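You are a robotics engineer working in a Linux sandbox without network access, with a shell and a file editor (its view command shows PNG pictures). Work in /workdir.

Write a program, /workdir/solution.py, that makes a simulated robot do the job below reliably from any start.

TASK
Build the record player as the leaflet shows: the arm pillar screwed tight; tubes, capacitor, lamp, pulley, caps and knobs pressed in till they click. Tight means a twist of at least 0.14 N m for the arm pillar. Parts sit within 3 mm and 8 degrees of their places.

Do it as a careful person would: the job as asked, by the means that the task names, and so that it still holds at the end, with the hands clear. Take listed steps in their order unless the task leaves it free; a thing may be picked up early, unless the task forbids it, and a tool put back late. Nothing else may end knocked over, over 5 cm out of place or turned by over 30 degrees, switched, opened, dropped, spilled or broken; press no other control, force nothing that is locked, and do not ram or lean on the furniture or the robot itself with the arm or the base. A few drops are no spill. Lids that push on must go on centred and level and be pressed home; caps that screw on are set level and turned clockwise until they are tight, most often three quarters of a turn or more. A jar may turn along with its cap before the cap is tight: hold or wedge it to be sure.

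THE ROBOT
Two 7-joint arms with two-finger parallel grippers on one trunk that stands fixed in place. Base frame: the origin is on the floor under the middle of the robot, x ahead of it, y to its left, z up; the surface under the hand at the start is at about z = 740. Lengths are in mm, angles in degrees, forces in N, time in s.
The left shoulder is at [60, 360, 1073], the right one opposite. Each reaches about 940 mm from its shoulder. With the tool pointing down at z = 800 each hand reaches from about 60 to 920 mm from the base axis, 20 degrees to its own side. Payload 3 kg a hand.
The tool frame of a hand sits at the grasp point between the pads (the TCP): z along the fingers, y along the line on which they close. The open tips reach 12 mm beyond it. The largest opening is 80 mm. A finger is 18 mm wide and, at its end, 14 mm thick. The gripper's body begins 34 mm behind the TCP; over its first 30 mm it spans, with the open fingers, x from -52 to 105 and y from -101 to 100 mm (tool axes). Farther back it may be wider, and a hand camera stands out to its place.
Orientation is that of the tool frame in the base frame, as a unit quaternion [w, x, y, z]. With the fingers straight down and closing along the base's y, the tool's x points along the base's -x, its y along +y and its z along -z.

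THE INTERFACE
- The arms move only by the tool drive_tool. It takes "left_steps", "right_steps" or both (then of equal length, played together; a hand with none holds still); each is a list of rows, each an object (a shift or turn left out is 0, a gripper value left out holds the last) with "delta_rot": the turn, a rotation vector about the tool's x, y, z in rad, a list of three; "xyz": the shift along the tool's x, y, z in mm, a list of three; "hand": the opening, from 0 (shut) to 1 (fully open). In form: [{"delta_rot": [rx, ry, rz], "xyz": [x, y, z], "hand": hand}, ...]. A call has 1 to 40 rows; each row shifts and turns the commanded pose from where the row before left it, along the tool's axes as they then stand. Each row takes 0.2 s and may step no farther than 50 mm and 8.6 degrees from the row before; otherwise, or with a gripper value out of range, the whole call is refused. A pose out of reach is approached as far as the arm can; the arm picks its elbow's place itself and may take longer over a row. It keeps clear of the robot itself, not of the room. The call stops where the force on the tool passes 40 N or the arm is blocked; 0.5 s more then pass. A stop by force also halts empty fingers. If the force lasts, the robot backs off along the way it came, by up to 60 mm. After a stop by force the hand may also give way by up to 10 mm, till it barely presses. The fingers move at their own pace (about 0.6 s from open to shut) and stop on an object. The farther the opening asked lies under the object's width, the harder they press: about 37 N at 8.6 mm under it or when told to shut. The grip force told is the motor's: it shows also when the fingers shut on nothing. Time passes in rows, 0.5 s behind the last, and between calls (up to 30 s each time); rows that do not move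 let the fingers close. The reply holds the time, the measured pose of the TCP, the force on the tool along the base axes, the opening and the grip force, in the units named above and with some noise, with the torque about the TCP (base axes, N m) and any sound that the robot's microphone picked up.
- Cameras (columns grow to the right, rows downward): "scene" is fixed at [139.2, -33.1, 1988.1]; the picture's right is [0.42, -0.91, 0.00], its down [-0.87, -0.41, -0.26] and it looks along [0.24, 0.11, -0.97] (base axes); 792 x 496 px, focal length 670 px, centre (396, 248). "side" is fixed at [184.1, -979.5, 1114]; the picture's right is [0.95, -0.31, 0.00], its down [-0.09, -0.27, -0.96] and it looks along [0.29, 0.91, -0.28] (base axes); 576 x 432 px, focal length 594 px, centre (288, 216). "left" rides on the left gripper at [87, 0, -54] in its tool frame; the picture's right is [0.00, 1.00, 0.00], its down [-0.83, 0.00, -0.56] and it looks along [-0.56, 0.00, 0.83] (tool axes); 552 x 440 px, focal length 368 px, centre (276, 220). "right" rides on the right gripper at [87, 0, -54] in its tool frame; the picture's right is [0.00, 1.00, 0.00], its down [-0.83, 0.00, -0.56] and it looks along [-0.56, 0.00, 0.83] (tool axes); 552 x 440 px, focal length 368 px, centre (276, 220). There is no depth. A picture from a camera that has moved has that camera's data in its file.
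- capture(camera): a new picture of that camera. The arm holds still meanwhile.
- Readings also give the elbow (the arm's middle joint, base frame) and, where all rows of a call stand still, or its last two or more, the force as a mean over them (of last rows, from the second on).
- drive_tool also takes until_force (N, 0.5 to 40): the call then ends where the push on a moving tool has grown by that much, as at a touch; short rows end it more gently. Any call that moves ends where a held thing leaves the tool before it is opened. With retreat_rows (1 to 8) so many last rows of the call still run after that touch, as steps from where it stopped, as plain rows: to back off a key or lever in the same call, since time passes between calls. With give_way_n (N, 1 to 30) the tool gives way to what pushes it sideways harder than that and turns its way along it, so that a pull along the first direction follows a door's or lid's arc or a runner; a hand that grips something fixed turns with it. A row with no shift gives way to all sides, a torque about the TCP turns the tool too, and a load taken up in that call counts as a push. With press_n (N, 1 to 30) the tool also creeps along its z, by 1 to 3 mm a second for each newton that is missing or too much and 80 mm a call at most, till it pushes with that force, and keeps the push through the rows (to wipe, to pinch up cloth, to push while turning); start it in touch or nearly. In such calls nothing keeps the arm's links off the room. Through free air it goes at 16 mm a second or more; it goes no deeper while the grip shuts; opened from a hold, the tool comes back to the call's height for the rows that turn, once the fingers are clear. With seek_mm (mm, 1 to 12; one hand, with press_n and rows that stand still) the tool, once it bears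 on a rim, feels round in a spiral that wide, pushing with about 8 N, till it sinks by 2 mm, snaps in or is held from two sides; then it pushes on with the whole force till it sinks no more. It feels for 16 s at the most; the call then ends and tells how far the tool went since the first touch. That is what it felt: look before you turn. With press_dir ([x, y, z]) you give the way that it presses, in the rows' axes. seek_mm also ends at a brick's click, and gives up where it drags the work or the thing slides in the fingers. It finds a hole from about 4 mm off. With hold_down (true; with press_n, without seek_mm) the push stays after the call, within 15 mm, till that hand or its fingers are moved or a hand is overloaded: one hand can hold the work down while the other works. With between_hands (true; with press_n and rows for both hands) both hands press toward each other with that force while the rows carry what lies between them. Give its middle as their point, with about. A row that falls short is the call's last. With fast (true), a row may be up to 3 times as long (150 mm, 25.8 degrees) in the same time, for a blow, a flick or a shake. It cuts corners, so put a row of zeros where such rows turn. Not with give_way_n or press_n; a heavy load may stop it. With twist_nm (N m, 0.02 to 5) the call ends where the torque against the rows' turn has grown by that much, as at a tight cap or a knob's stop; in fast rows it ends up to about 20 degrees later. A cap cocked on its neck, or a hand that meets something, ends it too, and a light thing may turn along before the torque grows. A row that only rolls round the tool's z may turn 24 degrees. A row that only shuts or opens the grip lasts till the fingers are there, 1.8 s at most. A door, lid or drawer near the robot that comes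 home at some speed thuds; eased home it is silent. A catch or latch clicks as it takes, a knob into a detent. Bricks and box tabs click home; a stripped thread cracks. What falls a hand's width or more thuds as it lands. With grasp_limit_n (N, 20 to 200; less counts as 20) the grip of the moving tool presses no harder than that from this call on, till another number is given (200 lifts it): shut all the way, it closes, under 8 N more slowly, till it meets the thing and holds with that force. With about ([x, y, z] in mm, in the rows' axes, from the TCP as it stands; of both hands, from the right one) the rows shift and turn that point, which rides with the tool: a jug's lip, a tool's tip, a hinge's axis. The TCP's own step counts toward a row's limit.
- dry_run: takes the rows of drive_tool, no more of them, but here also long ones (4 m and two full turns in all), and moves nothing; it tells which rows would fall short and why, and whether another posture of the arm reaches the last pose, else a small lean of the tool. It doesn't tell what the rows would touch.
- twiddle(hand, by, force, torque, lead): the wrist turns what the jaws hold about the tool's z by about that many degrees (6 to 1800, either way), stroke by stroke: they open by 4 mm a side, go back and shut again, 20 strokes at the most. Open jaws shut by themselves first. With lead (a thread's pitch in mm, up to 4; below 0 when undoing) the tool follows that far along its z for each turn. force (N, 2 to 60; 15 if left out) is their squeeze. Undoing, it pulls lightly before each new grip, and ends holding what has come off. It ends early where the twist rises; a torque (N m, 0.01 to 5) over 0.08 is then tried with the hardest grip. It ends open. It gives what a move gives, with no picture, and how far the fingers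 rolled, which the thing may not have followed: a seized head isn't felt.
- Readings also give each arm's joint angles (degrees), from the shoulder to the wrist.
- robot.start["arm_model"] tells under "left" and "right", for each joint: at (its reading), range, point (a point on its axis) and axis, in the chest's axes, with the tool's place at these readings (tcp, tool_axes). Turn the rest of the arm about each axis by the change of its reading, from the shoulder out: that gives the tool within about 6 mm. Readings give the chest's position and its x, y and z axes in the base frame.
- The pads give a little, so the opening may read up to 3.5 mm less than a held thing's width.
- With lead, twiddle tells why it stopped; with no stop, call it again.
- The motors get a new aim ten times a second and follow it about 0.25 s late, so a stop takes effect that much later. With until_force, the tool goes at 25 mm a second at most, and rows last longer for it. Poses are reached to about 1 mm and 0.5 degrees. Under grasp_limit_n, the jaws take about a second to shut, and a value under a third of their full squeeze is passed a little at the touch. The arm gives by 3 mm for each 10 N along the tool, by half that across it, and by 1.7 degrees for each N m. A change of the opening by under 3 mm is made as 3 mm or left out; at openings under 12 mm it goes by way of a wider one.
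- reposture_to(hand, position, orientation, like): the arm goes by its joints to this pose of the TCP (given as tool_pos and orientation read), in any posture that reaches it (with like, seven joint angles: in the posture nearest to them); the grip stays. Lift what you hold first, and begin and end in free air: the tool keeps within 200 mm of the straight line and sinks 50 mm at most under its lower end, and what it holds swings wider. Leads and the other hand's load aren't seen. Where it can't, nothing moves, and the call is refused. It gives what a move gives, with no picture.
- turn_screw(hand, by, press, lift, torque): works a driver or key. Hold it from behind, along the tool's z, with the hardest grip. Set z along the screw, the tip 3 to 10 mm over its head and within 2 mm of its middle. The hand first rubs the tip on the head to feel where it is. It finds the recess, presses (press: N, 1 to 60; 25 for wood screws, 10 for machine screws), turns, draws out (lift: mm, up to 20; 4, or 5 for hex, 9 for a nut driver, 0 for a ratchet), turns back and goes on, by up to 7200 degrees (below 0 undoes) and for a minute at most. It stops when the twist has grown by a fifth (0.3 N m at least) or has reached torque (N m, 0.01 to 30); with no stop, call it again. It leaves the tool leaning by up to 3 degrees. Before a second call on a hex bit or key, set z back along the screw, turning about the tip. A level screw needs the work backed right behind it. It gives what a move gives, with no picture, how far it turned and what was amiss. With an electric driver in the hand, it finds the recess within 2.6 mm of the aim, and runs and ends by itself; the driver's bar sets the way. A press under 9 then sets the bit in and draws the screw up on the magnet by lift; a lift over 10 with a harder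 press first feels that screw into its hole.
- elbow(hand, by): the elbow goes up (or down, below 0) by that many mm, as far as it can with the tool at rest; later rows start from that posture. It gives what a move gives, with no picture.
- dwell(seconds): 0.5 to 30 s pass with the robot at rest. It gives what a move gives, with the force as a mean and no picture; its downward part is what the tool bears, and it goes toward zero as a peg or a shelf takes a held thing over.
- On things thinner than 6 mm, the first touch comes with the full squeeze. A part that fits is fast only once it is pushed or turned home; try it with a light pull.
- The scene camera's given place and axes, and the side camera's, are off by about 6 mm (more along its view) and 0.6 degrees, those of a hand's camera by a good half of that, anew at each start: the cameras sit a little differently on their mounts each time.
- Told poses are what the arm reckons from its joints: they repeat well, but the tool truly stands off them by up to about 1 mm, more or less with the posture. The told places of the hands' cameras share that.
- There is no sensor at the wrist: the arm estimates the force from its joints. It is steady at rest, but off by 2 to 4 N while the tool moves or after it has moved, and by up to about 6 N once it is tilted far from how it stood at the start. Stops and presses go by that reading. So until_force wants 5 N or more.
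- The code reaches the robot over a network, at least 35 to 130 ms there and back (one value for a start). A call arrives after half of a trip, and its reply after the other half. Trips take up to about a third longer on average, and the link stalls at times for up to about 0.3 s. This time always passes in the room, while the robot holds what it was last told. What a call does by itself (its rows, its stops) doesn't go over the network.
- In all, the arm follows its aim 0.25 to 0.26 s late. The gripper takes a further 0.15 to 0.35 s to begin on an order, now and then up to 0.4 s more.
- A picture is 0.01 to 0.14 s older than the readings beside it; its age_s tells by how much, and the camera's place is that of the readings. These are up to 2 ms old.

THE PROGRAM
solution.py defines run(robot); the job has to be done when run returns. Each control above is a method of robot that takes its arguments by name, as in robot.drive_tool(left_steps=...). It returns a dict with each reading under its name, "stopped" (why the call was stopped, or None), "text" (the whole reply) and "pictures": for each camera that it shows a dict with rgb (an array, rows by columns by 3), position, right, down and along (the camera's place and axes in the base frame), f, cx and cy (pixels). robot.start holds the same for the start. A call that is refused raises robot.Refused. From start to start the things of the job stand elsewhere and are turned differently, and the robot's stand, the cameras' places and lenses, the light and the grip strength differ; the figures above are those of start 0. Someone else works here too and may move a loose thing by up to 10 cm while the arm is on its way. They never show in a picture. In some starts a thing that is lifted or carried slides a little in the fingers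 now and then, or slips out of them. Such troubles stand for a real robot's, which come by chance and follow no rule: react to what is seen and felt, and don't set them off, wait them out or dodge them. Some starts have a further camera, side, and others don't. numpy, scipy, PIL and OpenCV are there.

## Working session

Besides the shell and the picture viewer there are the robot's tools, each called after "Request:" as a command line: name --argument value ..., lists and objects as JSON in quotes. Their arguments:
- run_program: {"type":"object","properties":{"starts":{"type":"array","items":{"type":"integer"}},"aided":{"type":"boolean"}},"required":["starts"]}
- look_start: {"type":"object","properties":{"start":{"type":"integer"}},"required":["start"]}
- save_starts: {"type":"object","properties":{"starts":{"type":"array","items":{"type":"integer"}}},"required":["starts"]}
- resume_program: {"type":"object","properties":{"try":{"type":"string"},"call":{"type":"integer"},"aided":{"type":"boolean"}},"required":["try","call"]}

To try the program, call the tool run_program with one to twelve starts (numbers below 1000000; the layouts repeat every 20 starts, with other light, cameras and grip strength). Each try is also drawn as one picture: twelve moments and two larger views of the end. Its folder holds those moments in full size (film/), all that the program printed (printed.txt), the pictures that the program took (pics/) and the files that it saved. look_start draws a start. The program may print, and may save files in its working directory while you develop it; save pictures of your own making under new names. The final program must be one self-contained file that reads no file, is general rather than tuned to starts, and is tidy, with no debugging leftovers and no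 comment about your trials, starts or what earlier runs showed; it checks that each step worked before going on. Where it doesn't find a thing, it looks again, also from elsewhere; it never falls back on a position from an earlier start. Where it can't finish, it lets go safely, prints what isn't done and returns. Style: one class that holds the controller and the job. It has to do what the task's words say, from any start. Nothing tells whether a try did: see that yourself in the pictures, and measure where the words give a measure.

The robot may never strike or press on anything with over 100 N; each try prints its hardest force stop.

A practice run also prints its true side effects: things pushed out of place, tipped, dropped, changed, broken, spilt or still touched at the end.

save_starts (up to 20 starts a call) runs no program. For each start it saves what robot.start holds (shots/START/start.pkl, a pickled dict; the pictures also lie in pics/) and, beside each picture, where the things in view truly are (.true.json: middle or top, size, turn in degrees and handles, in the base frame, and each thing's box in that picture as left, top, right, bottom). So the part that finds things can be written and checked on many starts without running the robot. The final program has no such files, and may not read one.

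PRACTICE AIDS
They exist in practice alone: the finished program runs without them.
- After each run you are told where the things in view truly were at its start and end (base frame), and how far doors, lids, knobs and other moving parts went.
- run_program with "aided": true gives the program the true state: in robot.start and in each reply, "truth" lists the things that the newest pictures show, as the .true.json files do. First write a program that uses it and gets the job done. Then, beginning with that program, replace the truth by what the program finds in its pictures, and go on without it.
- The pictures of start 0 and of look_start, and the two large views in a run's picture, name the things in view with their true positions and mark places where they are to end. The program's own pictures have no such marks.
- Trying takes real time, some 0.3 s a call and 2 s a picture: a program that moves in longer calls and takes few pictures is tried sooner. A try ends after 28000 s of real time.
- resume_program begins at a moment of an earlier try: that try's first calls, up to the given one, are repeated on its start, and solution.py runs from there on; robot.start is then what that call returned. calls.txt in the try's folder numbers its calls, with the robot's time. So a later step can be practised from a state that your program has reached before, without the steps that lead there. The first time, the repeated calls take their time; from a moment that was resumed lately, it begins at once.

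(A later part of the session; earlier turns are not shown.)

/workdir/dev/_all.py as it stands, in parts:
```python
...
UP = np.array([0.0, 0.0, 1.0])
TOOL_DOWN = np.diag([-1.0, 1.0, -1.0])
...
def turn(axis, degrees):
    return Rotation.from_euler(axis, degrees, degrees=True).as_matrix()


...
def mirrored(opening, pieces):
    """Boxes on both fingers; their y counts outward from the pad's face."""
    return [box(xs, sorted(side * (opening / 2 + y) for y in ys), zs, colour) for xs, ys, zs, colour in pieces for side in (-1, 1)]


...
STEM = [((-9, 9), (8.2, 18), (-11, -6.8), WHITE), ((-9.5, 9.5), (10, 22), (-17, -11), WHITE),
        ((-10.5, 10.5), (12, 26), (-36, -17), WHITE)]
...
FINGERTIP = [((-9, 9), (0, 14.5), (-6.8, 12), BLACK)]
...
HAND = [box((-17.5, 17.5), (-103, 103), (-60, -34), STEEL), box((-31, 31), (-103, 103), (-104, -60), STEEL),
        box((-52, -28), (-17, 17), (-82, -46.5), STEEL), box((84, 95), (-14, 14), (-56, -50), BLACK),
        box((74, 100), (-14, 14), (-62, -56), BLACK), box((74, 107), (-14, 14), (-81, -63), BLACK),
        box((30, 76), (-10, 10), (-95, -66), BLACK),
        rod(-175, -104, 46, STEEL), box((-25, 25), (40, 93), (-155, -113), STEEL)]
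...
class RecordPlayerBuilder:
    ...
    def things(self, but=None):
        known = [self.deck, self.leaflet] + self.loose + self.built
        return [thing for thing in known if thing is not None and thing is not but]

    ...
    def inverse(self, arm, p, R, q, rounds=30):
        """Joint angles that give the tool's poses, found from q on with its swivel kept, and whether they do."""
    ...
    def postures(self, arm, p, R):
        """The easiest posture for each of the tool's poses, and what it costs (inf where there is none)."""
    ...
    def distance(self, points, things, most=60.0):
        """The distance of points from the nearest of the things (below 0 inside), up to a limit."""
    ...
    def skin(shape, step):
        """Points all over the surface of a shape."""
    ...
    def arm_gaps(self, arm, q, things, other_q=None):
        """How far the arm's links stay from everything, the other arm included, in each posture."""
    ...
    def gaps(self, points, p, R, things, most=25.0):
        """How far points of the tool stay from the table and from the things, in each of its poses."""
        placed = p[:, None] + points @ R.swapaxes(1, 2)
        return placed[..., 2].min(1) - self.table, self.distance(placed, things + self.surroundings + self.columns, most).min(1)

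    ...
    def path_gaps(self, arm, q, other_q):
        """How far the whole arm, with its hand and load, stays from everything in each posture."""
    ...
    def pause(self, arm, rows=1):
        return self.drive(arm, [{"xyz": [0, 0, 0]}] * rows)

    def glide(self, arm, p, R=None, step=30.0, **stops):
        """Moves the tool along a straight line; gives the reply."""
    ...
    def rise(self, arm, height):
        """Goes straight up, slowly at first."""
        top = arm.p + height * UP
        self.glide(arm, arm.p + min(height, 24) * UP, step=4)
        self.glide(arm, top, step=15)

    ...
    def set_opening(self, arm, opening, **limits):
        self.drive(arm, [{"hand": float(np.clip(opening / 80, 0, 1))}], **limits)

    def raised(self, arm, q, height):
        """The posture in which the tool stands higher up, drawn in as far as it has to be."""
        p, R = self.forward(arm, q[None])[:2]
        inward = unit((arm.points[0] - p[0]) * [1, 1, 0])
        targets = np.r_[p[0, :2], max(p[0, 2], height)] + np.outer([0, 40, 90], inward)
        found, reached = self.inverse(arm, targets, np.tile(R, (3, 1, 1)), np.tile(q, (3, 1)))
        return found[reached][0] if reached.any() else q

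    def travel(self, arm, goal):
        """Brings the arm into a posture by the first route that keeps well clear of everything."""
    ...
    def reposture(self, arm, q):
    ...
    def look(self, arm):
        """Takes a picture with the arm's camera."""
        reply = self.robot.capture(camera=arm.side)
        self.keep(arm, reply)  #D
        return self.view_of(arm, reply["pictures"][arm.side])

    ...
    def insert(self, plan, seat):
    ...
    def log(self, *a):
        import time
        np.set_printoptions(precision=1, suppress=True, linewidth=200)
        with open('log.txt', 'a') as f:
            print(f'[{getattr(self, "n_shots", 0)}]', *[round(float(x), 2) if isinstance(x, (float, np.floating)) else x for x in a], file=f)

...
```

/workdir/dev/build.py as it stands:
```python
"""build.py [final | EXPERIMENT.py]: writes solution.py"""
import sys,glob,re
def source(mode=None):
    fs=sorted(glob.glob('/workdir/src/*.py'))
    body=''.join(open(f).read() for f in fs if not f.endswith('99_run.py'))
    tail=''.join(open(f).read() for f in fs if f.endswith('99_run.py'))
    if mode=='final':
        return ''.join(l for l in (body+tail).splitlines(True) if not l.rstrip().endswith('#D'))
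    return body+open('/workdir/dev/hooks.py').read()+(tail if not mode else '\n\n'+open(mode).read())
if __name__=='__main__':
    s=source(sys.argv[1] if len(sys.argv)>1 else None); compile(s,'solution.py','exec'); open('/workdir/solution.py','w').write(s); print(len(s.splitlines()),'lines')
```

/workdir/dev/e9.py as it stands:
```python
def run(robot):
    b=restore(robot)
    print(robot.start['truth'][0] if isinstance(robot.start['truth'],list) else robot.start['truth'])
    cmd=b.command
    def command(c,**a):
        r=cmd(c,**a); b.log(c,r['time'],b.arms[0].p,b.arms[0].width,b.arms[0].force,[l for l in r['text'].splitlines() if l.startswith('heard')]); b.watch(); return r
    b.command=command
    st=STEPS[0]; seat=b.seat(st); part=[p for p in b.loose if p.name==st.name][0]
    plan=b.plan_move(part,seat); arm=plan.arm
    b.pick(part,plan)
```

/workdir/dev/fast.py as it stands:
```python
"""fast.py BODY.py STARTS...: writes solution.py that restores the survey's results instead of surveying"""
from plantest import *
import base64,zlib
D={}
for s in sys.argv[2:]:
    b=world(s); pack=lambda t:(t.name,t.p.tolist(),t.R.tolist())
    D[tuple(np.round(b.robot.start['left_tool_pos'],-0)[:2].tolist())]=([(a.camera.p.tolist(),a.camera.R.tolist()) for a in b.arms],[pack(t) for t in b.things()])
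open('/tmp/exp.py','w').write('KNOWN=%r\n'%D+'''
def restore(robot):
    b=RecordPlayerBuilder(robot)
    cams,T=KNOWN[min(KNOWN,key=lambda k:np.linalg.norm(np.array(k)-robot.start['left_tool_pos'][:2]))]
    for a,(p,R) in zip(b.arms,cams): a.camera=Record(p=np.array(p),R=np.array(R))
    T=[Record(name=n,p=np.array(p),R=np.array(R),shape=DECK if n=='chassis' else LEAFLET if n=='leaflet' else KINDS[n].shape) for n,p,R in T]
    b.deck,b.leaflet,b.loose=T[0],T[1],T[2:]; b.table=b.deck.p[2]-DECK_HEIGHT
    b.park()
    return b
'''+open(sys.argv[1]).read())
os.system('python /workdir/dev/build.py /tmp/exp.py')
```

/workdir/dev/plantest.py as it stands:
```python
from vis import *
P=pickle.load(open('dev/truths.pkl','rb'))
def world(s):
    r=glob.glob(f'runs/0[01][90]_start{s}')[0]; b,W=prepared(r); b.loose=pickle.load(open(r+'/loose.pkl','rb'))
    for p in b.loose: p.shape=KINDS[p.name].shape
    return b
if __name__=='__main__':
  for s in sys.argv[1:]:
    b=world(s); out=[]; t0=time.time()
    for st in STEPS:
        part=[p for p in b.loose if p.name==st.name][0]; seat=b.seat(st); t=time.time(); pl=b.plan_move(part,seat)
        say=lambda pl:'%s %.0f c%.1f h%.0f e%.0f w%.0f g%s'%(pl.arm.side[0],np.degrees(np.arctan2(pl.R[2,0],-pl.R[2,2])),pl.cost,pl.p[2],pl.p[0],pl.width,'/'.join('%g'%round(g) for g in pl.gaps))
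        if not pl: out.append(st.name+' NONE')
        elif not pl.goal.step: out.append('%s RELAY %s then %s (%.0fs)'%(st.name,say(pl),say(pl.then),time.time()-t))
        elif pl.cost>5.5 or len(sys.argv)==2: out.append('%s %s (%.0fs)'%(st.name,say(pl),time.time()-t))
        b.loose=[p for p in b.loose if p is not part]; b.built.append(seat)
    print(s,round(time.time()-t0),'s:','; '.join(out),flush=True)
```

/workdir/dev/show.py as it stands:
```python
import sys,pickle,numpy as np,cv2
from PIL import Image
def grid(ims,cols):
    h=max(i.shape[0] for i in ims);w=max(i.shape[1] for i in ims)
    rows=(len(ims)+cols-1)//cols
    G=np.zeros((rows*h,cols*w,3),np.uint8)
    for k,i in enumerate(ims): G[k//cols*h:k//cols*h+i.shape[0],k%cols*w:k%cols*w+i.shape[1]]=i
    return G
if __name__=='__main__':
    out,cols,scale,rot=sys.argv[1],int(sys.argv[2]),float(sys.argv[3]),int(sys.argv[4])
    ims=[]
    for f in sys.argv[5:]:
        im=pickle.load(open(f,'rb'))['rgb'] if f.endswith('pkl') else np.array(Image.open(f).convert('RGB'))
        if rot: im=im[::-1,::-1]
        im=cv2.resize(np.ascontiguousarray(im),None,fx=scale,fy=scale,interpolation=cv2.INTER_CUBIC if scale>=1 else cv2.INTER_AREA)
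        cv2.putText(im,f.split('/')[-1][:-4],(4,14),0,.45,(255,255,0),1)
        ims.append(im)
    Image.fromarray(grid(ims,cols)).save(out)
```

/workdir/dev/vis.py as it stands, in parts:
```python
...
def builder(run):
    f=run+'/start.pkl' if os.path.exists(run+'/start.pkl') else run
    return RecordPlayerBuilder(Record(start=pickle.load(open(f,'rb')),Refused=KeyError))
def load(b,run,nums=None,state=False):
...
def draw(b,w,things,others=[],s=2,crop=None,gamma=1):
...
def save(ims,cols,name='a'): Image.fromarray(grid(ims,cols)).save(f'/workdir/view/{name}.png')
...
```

View /workdir/view/a.png

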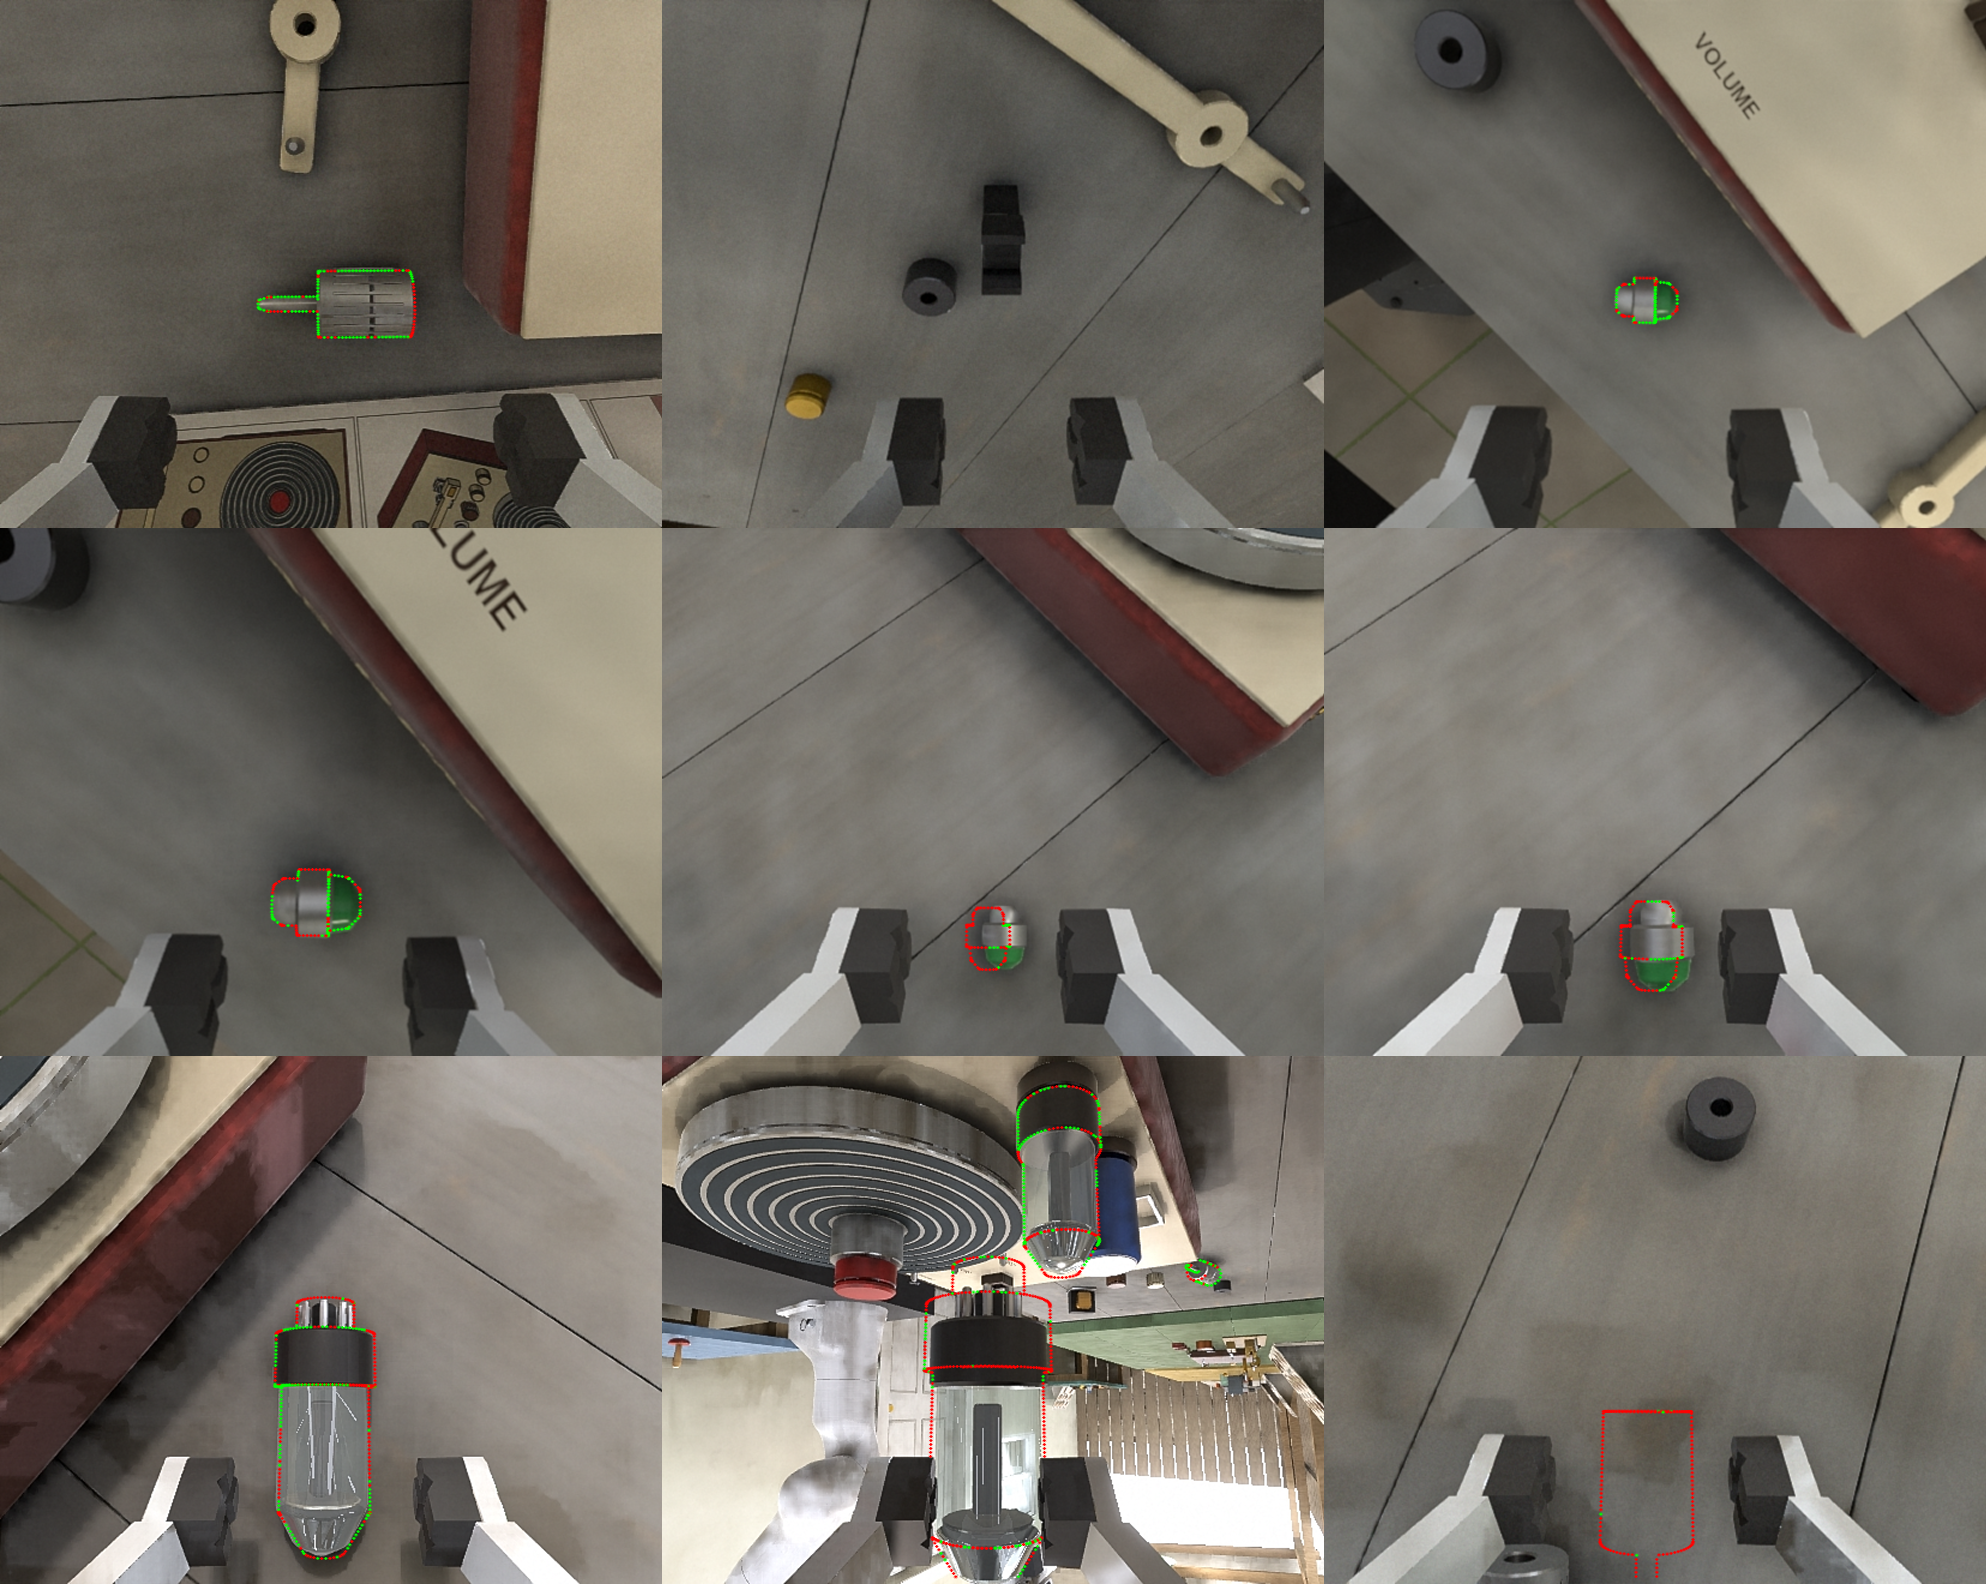

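```bash
cd /workdir; cat > dev/t.py <<'E'
from vis import *
r='/workdir/runs/018_start8'; b=builder(r); b.log=print
w=load(b,r,[73],True)[0]; arm=w.arm
print(arm.R,arm.width,np.degrees(arm.q))
part=[t for t in b.loose if t.name=='arm pillar'][0]
for dz in range(0,90,10):
    p=arm.p-dz*UP; q,ok=b.inverse(arm,p[None],arm.R[None],arm.q[None])
    pts=b.skin(HAND,4.)
    print(dz,ok,[(t.name,round(b.gaps(pts,p[None],arm.R[None],[t],40.)[1][0],1)) for t in b.things() if b.gaps(pts,p[None],arm.R[None],[t],40.)[1][0]<39],b.arm_gaps(arm,q,b.things()),np.degrees(q[0]))
print(b.leaflet.p,b.leaflet.R)
E
python dev/t.py; grep -n "" runs/018_start8/calls.txt | tail -90 | head -30; ls runs/018_start8/film
```

```text
[[-0.95  0.04 -0.31]
 [ 0.04  1.    0.01]
 [ 0.31 -0.   -0.95]] 75.7 [11.3 45.4 -0.2 82.6  4.6 69.8 11. ]
0 [ True] [] [60.] [11.24 45.47 -0.2  82.54  4.55 69.89 11.05]
10 [ True] [] [60.] [11.25 46.41 -0.2  82.47  4.58 69.03 10.98]
20 [ True] [] [60.] [11.26 47.38 -0.2  82.34  4.62 68.19 10.92]
30 [ True] [('leaflet', np.float64(34.8))] [60.] [11.27 48.38 -0.2  82.16  4.65 67.37 10.85]
40 [ True] [('chassis', np.float64(35.4)), ('leaflet', np.float64(29.8))] [58.79] [11.28 49.41 -0.2  81.92  4.68 66.59 10.79]
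50 [ True] [('chassis', np.float64(25.9)), ('leaflet', np.float64(24.8))] [53.8] [11.29 50.47 -0.2  81.62  4.72 65.83 10.73]
60 [ True] [('chassis', np.float64(16.4)), ('leaflet', np.float64(19.8))] [48.81] [11.29 51.56 -0.2  81.27  4.75 65.09 10.67]
70 [ True] [('chassis', np.float64(6.8)), ('leaflet', np.float64(14.8)), ('arm pillar', np.float64(37.7))] [43.82] [11.3  52.67 -0.2  80.87  4.78 64.39 10.61]
80 [ True] [('chassis', np.float64(2.2)), ('leaflet', np.float64(9.8)), ('arm pillar', np.float64(28.2))] [38.84] [11.31 53.81 -0.2  80.4   4.82 63.71 10.55]
[ 748.63 -112.9   743.72] [[ 0.87 -0.04  0.5 ]
 [ 0.03  1.    0.02]
 [-0.5  -0.    0.87]]
609:609 926.9 s drive_tool
610:610 929.5 s drive_tool
611:611 930.5 s drive_tool
612:612 932.9 s drive_tool
613:613 935.4 s drive_tool
614:614 938.0 s drive_tool
615:615 938.1 s capture
616:616 940.1 s drive_tool
617:617 941.9 s drive_tool
618:618 943.5 s drive_tool
619:619 944.5 s drive_tool
620:620 944.5 s capture
621:621 950.6 s reposture_to
622:622 952.3 s reposture_to
623:623 953.5 s drive_tool
624:624 954.5 s drive_tool
625:625 954.6 s capture
626:626 958.8 s drive_tool
627:627 960.6 s drive_tool
628:628 961.8 s drive_tool
629:629 965.8 s reposture_to
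630:630 967.9 s reposture_to
631:631 971.0 s reposture_to
632:632 974.0 s reposture_to
633:633 975.4 s drive_tool
634:634 976.3 s drive_tool
635:635 976.4 s capture
636:636 982.1 s drive_tool
637:637 983.1 s drive_tool
638:638 983.2 s capture
00_0s.png
01_44s.png
02_78s.png
03_117s.png
04_175s.png
05_248s.png
06_383s.png
07_530s.png
08_697s.png
09_819s.png
10_959s.png
11_1075s.png
```

```bash
cd /workdir; cat > dev/t.py <<'E'
from vis import *
r='/workdir/runs/018_start8'; b=builder(r); b.log=print
w=load(b,r,[73],True)[0]; L=b.leaflet
ims=[draw(b,w,[L,b.deck],s=1.2)]
ims.append(cv2.resize(np.array(Image.open(r+'/film/10_959s.png').convert('RGB')),(845,528))[:,90:752])
b2=builder('/workdir/runs/009_start8')
for w in load(b2,'/workdir/runs/009_start8',[7,6,33,34],False):
    b2.table=b.table
    ims.append(draw(b2,w,[L,b.deck],s=1.2))
save(ims,3)
E
python dev/t.py
```

```text
(no output)
```

View /workdir/view/a.png

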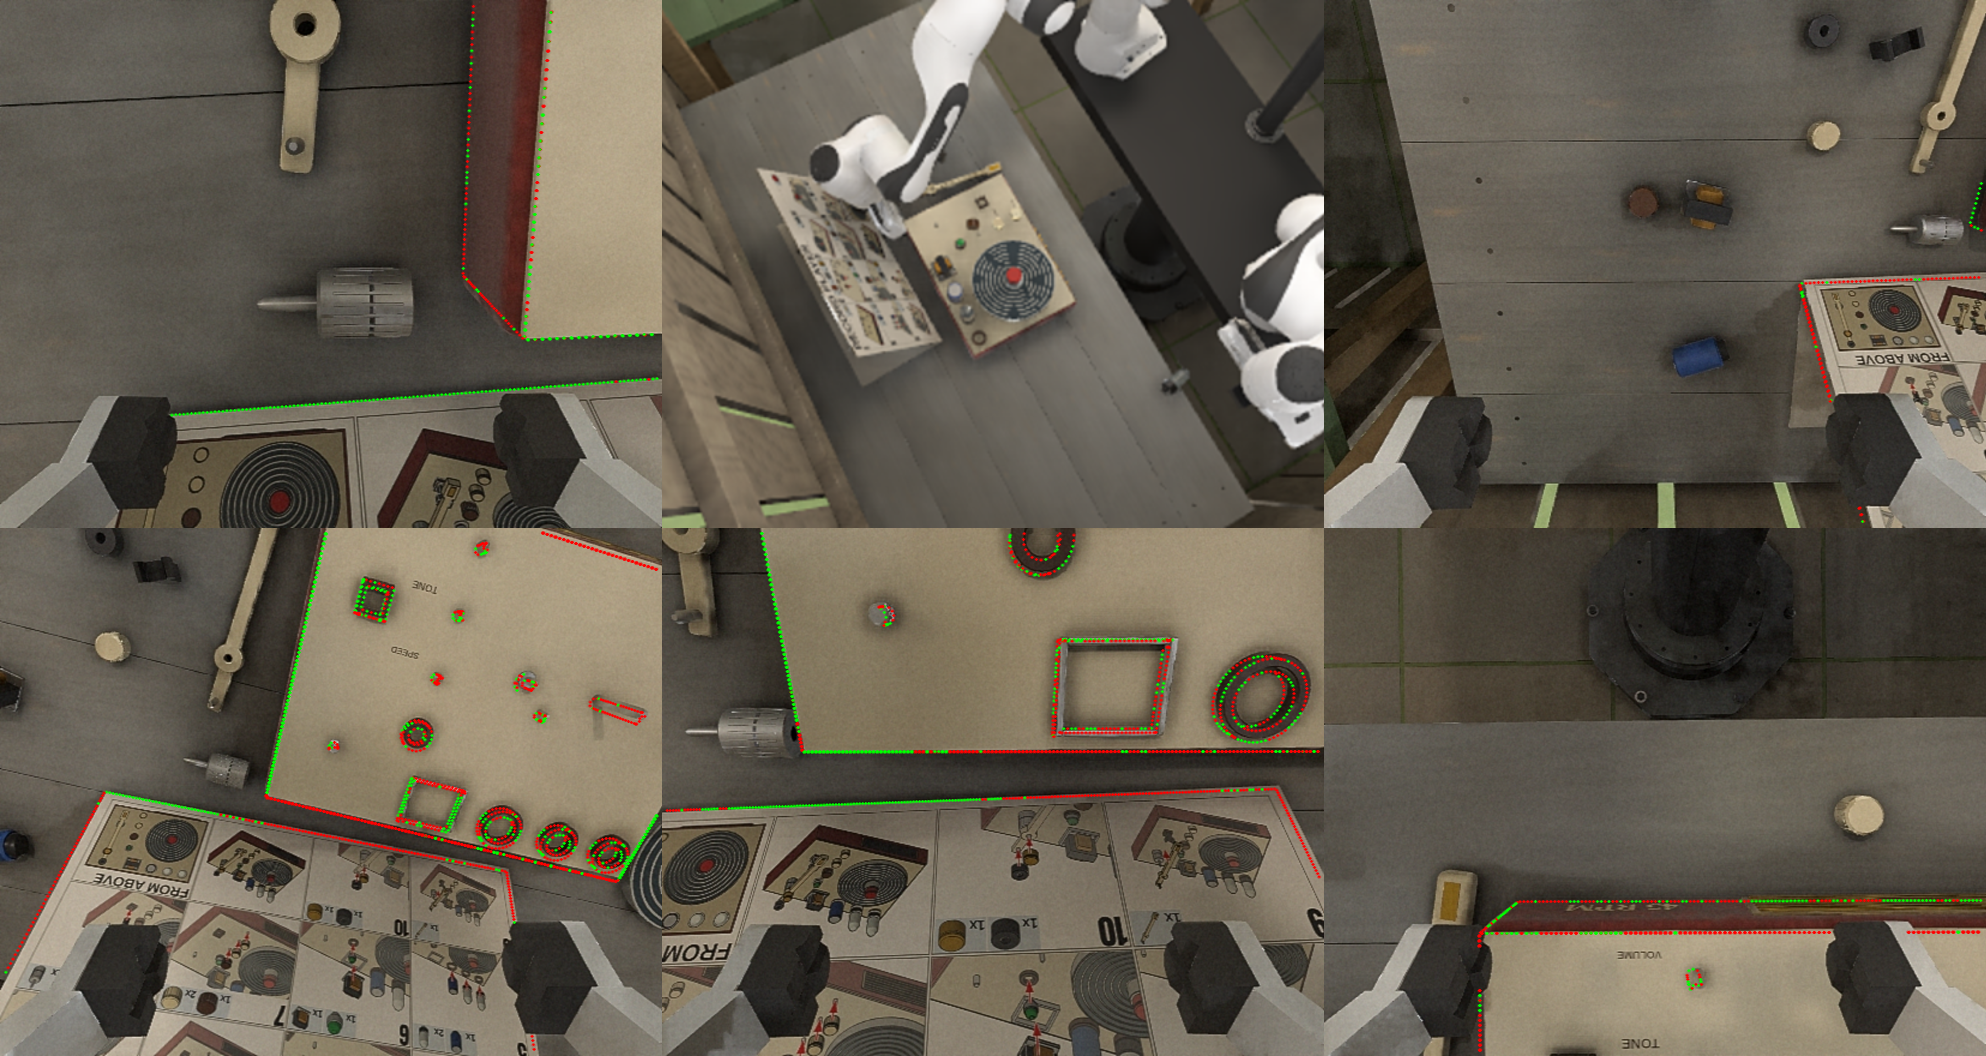

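```bash
cd /workdir; python - <<'E'
import pickle,glob,numpy as np
d=pickle.load(open(glob.glob('/workdir/runs/018_start8/shot_073*')[0],'rb'))
open('/workdir/dev/e9.py','w').write('''
def run(robot):
    b=restore(robot); arm=b.arms[1]; left=b.arms[0]
    b.travel(arm,np.array(%r)); b.set_opening(arm,76); b.pause(arm,2)
    b.focus=Record(p=np.zeros(3))
    r=b.glide(arm,arm.p-60*UP,None,1.0,until_force=8); b.log(r['text'])
    b.look(arm)
    for c in robot.start['pictures']: robot.capture(camera=c)
    # watch from the left arm
    R=turn('z',-75)@turn('y',-30)@TOOL_DOWN
    p=np.array([700.,130.,960.]); q=b.postures(left,p[None],R[None])[0][0]
    b.log(b.path_gaps(left,q[None],arm.q))
    b.reposture(left,b.raised(left,q,1100)); b.reposture(left,q); b.look(left)
    b.rise(arm,60)
'''%d['q'].tolist())
E
python dev/fast.py dev/e9.py 8
```

```text
1512 lines
```

Request:
run_program --starts '[8]' --aided true

```text
start 8: the program ran to its end; ended at 28 s after 17 calls; force stops 0; side effects: none; picture: runs/019_start8/film.png
truly, at the start (base frame, mm): idler wheel middle [410.0, 283.0, 745.0], turned -57.0 degrees; platter bearing middle [458.0, 514.0, 750.0], turned 75.0 degrees; platter middle [677.0, 297.0, 760.0], turned -86.0 degrees; output transformer middle [676.0, -425.0, 760.0], turned -103.0 degrees; arm rest middle [547.0, -285.0, 762.0], turned -67.0 degrees; tone arm middle [542.0, -218.0, 753.0], turned -98.0 degrees; counterweight middle [535.0, -336.0, 747.0], turned -175.0 degrees; motor pulley middle [431.0, 424.0, 749.0], turned 174.0 degrees; spindle cap middle [487.0, 314.0, 748.0], turned -167.0 degrees; amplifier tube middle [346.0, 408.0, 754.0], turned -97.0 degrees; amplifier tube middle [546.0, 320.0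, 755.0], turned -94.0 degrees; capacitor middle [839.0, -424.0, 756.0], turned 109.0 degrees; pilot lamp middle [490.0, -513.0, 749.0], turned -67.0 degrees; arm pillar middle [701.0, -221.0, 753.0], turned -89.0 degrees; pivot cap middle [498.0, -445.0, 748.0], turned -174.0 degrees; control knob middle [401.0, 44.0, 749.0], turned -20.0 degrees
truly, at the end (base frame, mm): idler wheel middle [410.0, 283.0, 745.0], turned -57.0 degrees; platter bearing middle [458.0, 514.0, 750.0], turned 75.0 degrees; platter middle [677.0, 297.0, 760.0], turned -86.0 degrees; output transformer middle [676.0, -425.0, 760.0], turned -103.0 degrees; arm rest middle [547.0, -285.0, 762.0], turned -67.0 degrees; tone arm middle [542.0, -218.0, 753.0], turned -98.0 degrees; counterweight middle [535.0, -336.0, 747.0], turned -175.0 degrees; motor pulley middle [431.0, 424.0, 749.0], turned 174.0 degrees; spindle cap middle [487.0, 314.0, 748.0], turned -167.0 degrees; amplifier tube middle [346.0, 408.0, 754.0], turned -97.0 degrees; amplifier tube middle [546.0, 320.0, 755.0], turned -94.0 degrees; capacitor middle [839.0, -424.0, 756.0], turned 109.0 degrees; pilot lamp middle [490.0, -513.0, 749.0], turned -67.0 degrees; arm pillar middle [701.0, -221.0, 753.0], turned -89.0 degrees; pivot cap middle [498.0, -445.0, 748.0], turned -174.0 degrees; control knob middle [401.0, 44.0, 749.0], turned -20.0 degrees
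```

```bash
cd /workdir; cat runs/019_start8/log.txt; ls runs/019_start8/pics; python - <<'E'
import sys; sys.path.insert(0,'/workdir/dev')
from vis import *
fs=sorted(glob.glob('/workdir/runs/019_start8/pics/*.png'))[-4:]
save([cv2.resize(np.array(Image.open(f).convert('RGB')),None,fx=1.5,fy=1.5,interpolation=cv2.INTER_CUBIC)[:660,:900] for f in fs],2)
E
```

```text
[0] time: 20.3
left_tool_pos: [340.0, 470.3, 1119.9]
left_orientation: [-0.088, 0.002, 0.996, 0.0]
left_contact_force: [0.2, -0.3, 0.9]
left_wrist_torque: [0.15, -0.03, -0.09]
left_grip_width: 80.0
left_grasp_force: 0.1
left_joint angles: [-19.6, -40.7, 0.2, 146.9, -3.2, 83.3, -19.0]
left_elbow: [-75.0, 310.9, 1366.0]
right_tool_pos: [702.7, -220.3, 810.1]
right_orientation: [-0.158, 0.018, 0.987, 0.006]
right_contact_force: [0.3, 2.0, 2.1]
right_wrist_torque: [-0.17, 0.07, 0.11]
right_grip_width: 76.0
right_grasp_force: 0.2
right_joint angles: [10.6, 48.5, 0.7, 82.2, 4.3, 67.1, 10.9]
right_elbow: [345.9, -305.9, 1221.1]
right joints allow a turn about the tool's z of: [120.0, -240.0]
chest position: [0.0, 0.0, 1073.0]
chest axes: [[1.0, 0.0, 0.0], [0.0, 1.0, 0.0], [0.0, 0.0, 1.0]]
stopped in row 38 (right hand): the force on the tool changed by as much as was asked; the commanded pose now lies on the row's line, as far along as the tool got
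[1] [60.]
000_left.json
000_left.png
000_right.json
000_right.png
000_scene.json
000_scene.png
000_side.json
000_side.png
011_right.json
011_right.png
012_scene.json
012_scene.png
013_right.json
013_right.png
014_left.json
014_left.png
015_side.json
015_side.png
018_left.json
018_left.png
```

View /workdir/view/a.png

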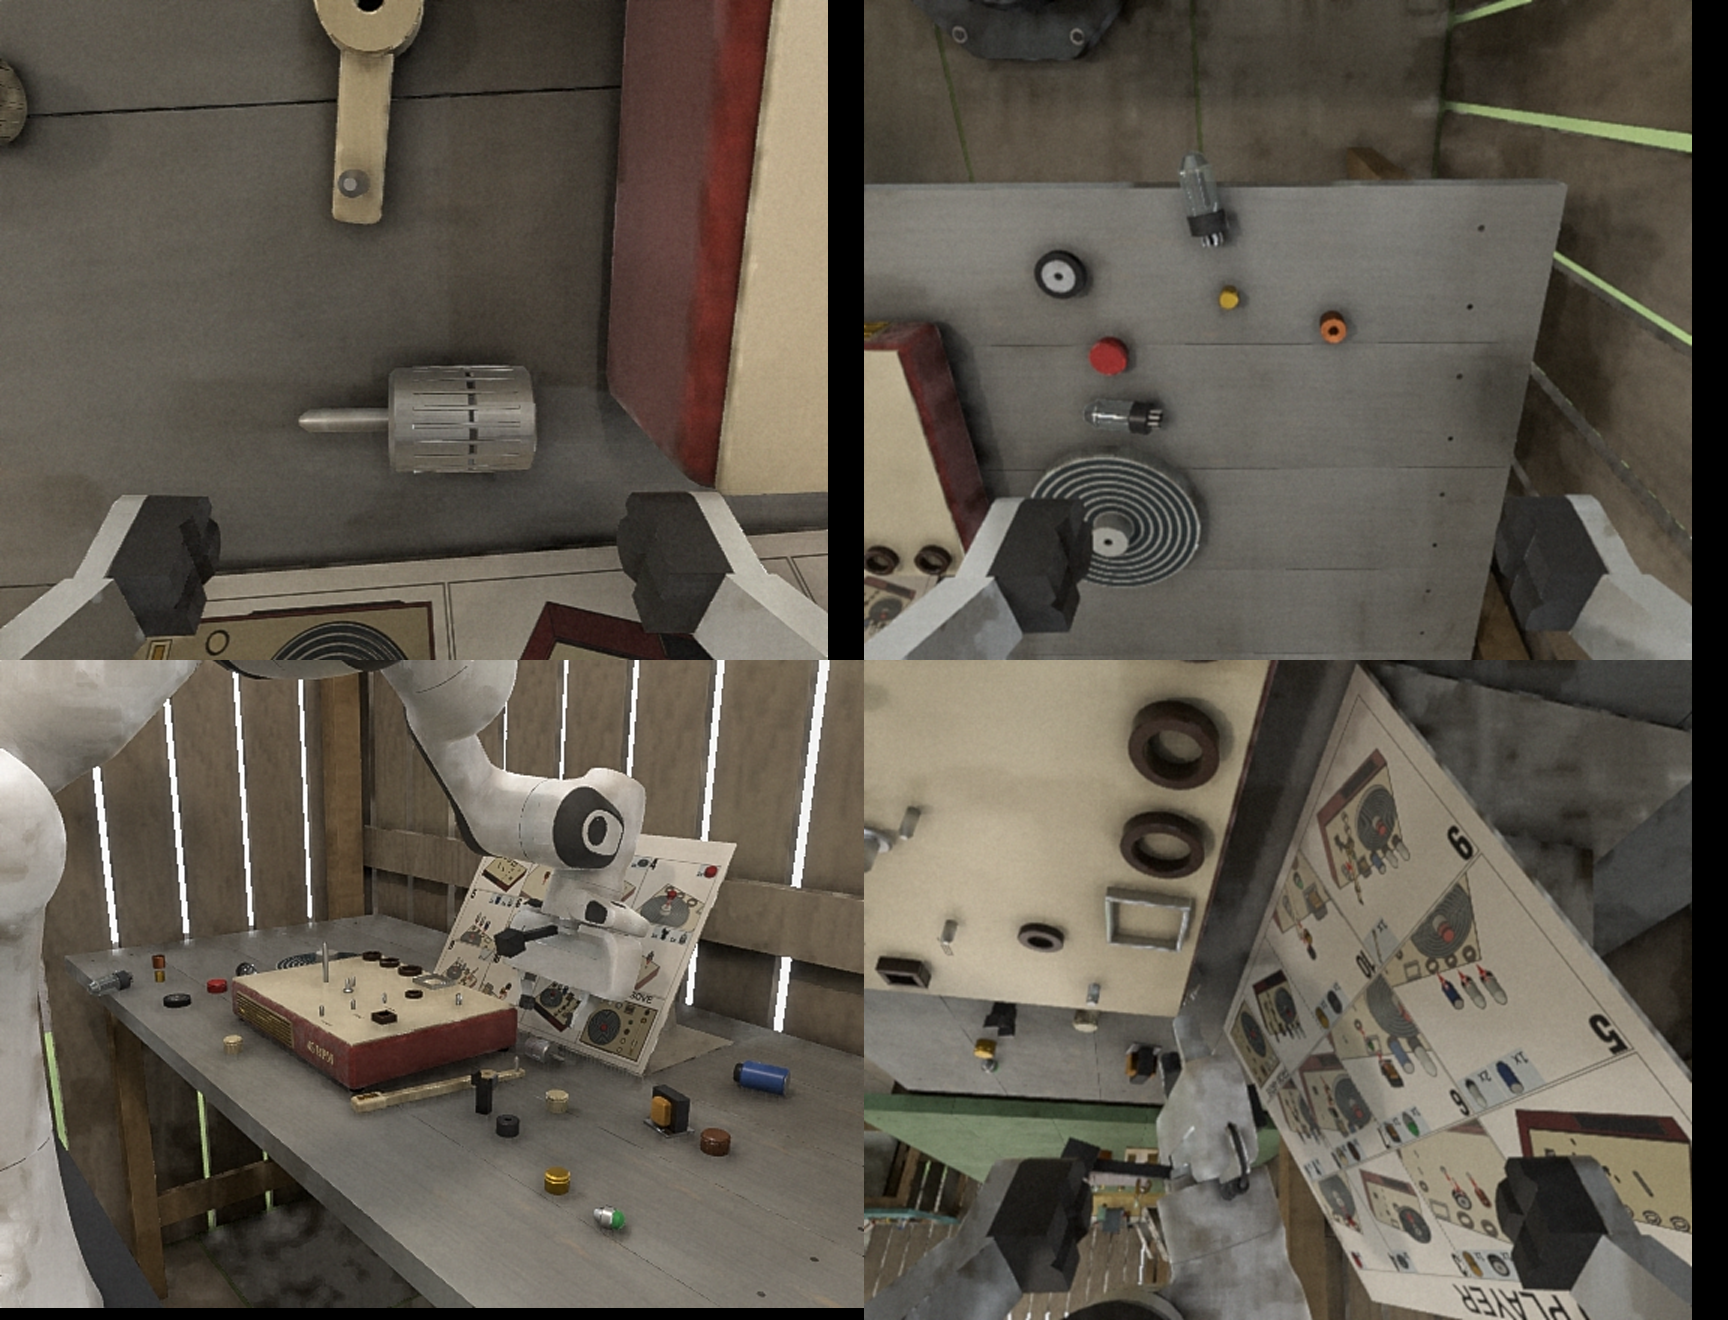

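```bash
cd /workdir; cat > dev/t.py <<'E'
from vis import *
r='/workdir/runs/019_start8'; b=builder(r); b.log=print
w1=load(b,r,[1],True)[0]; H=Record(shape=HAND+mirrored(76,FINGERTIP+STEM),p=w1.arm.p,R=w1.arm.R)
w=load(b,r,[2],True)[0]; L=b.leaflet
ims=[draw(b,w,[L,b.deck,H],s=3)]
save(ims,1)
pts=b.skin(HAND,3.)@H.R.T+H.p
d=b.distance(pts,[L]); print(d.min(),(pts[d.argmin()]-H.p)@H.R,pts[d.argmin()])
E
python dev/t.py
```

```text
34.21639404814093 [-52.   17.  -46.5] [ 767.21 -205.88  838.14]
```

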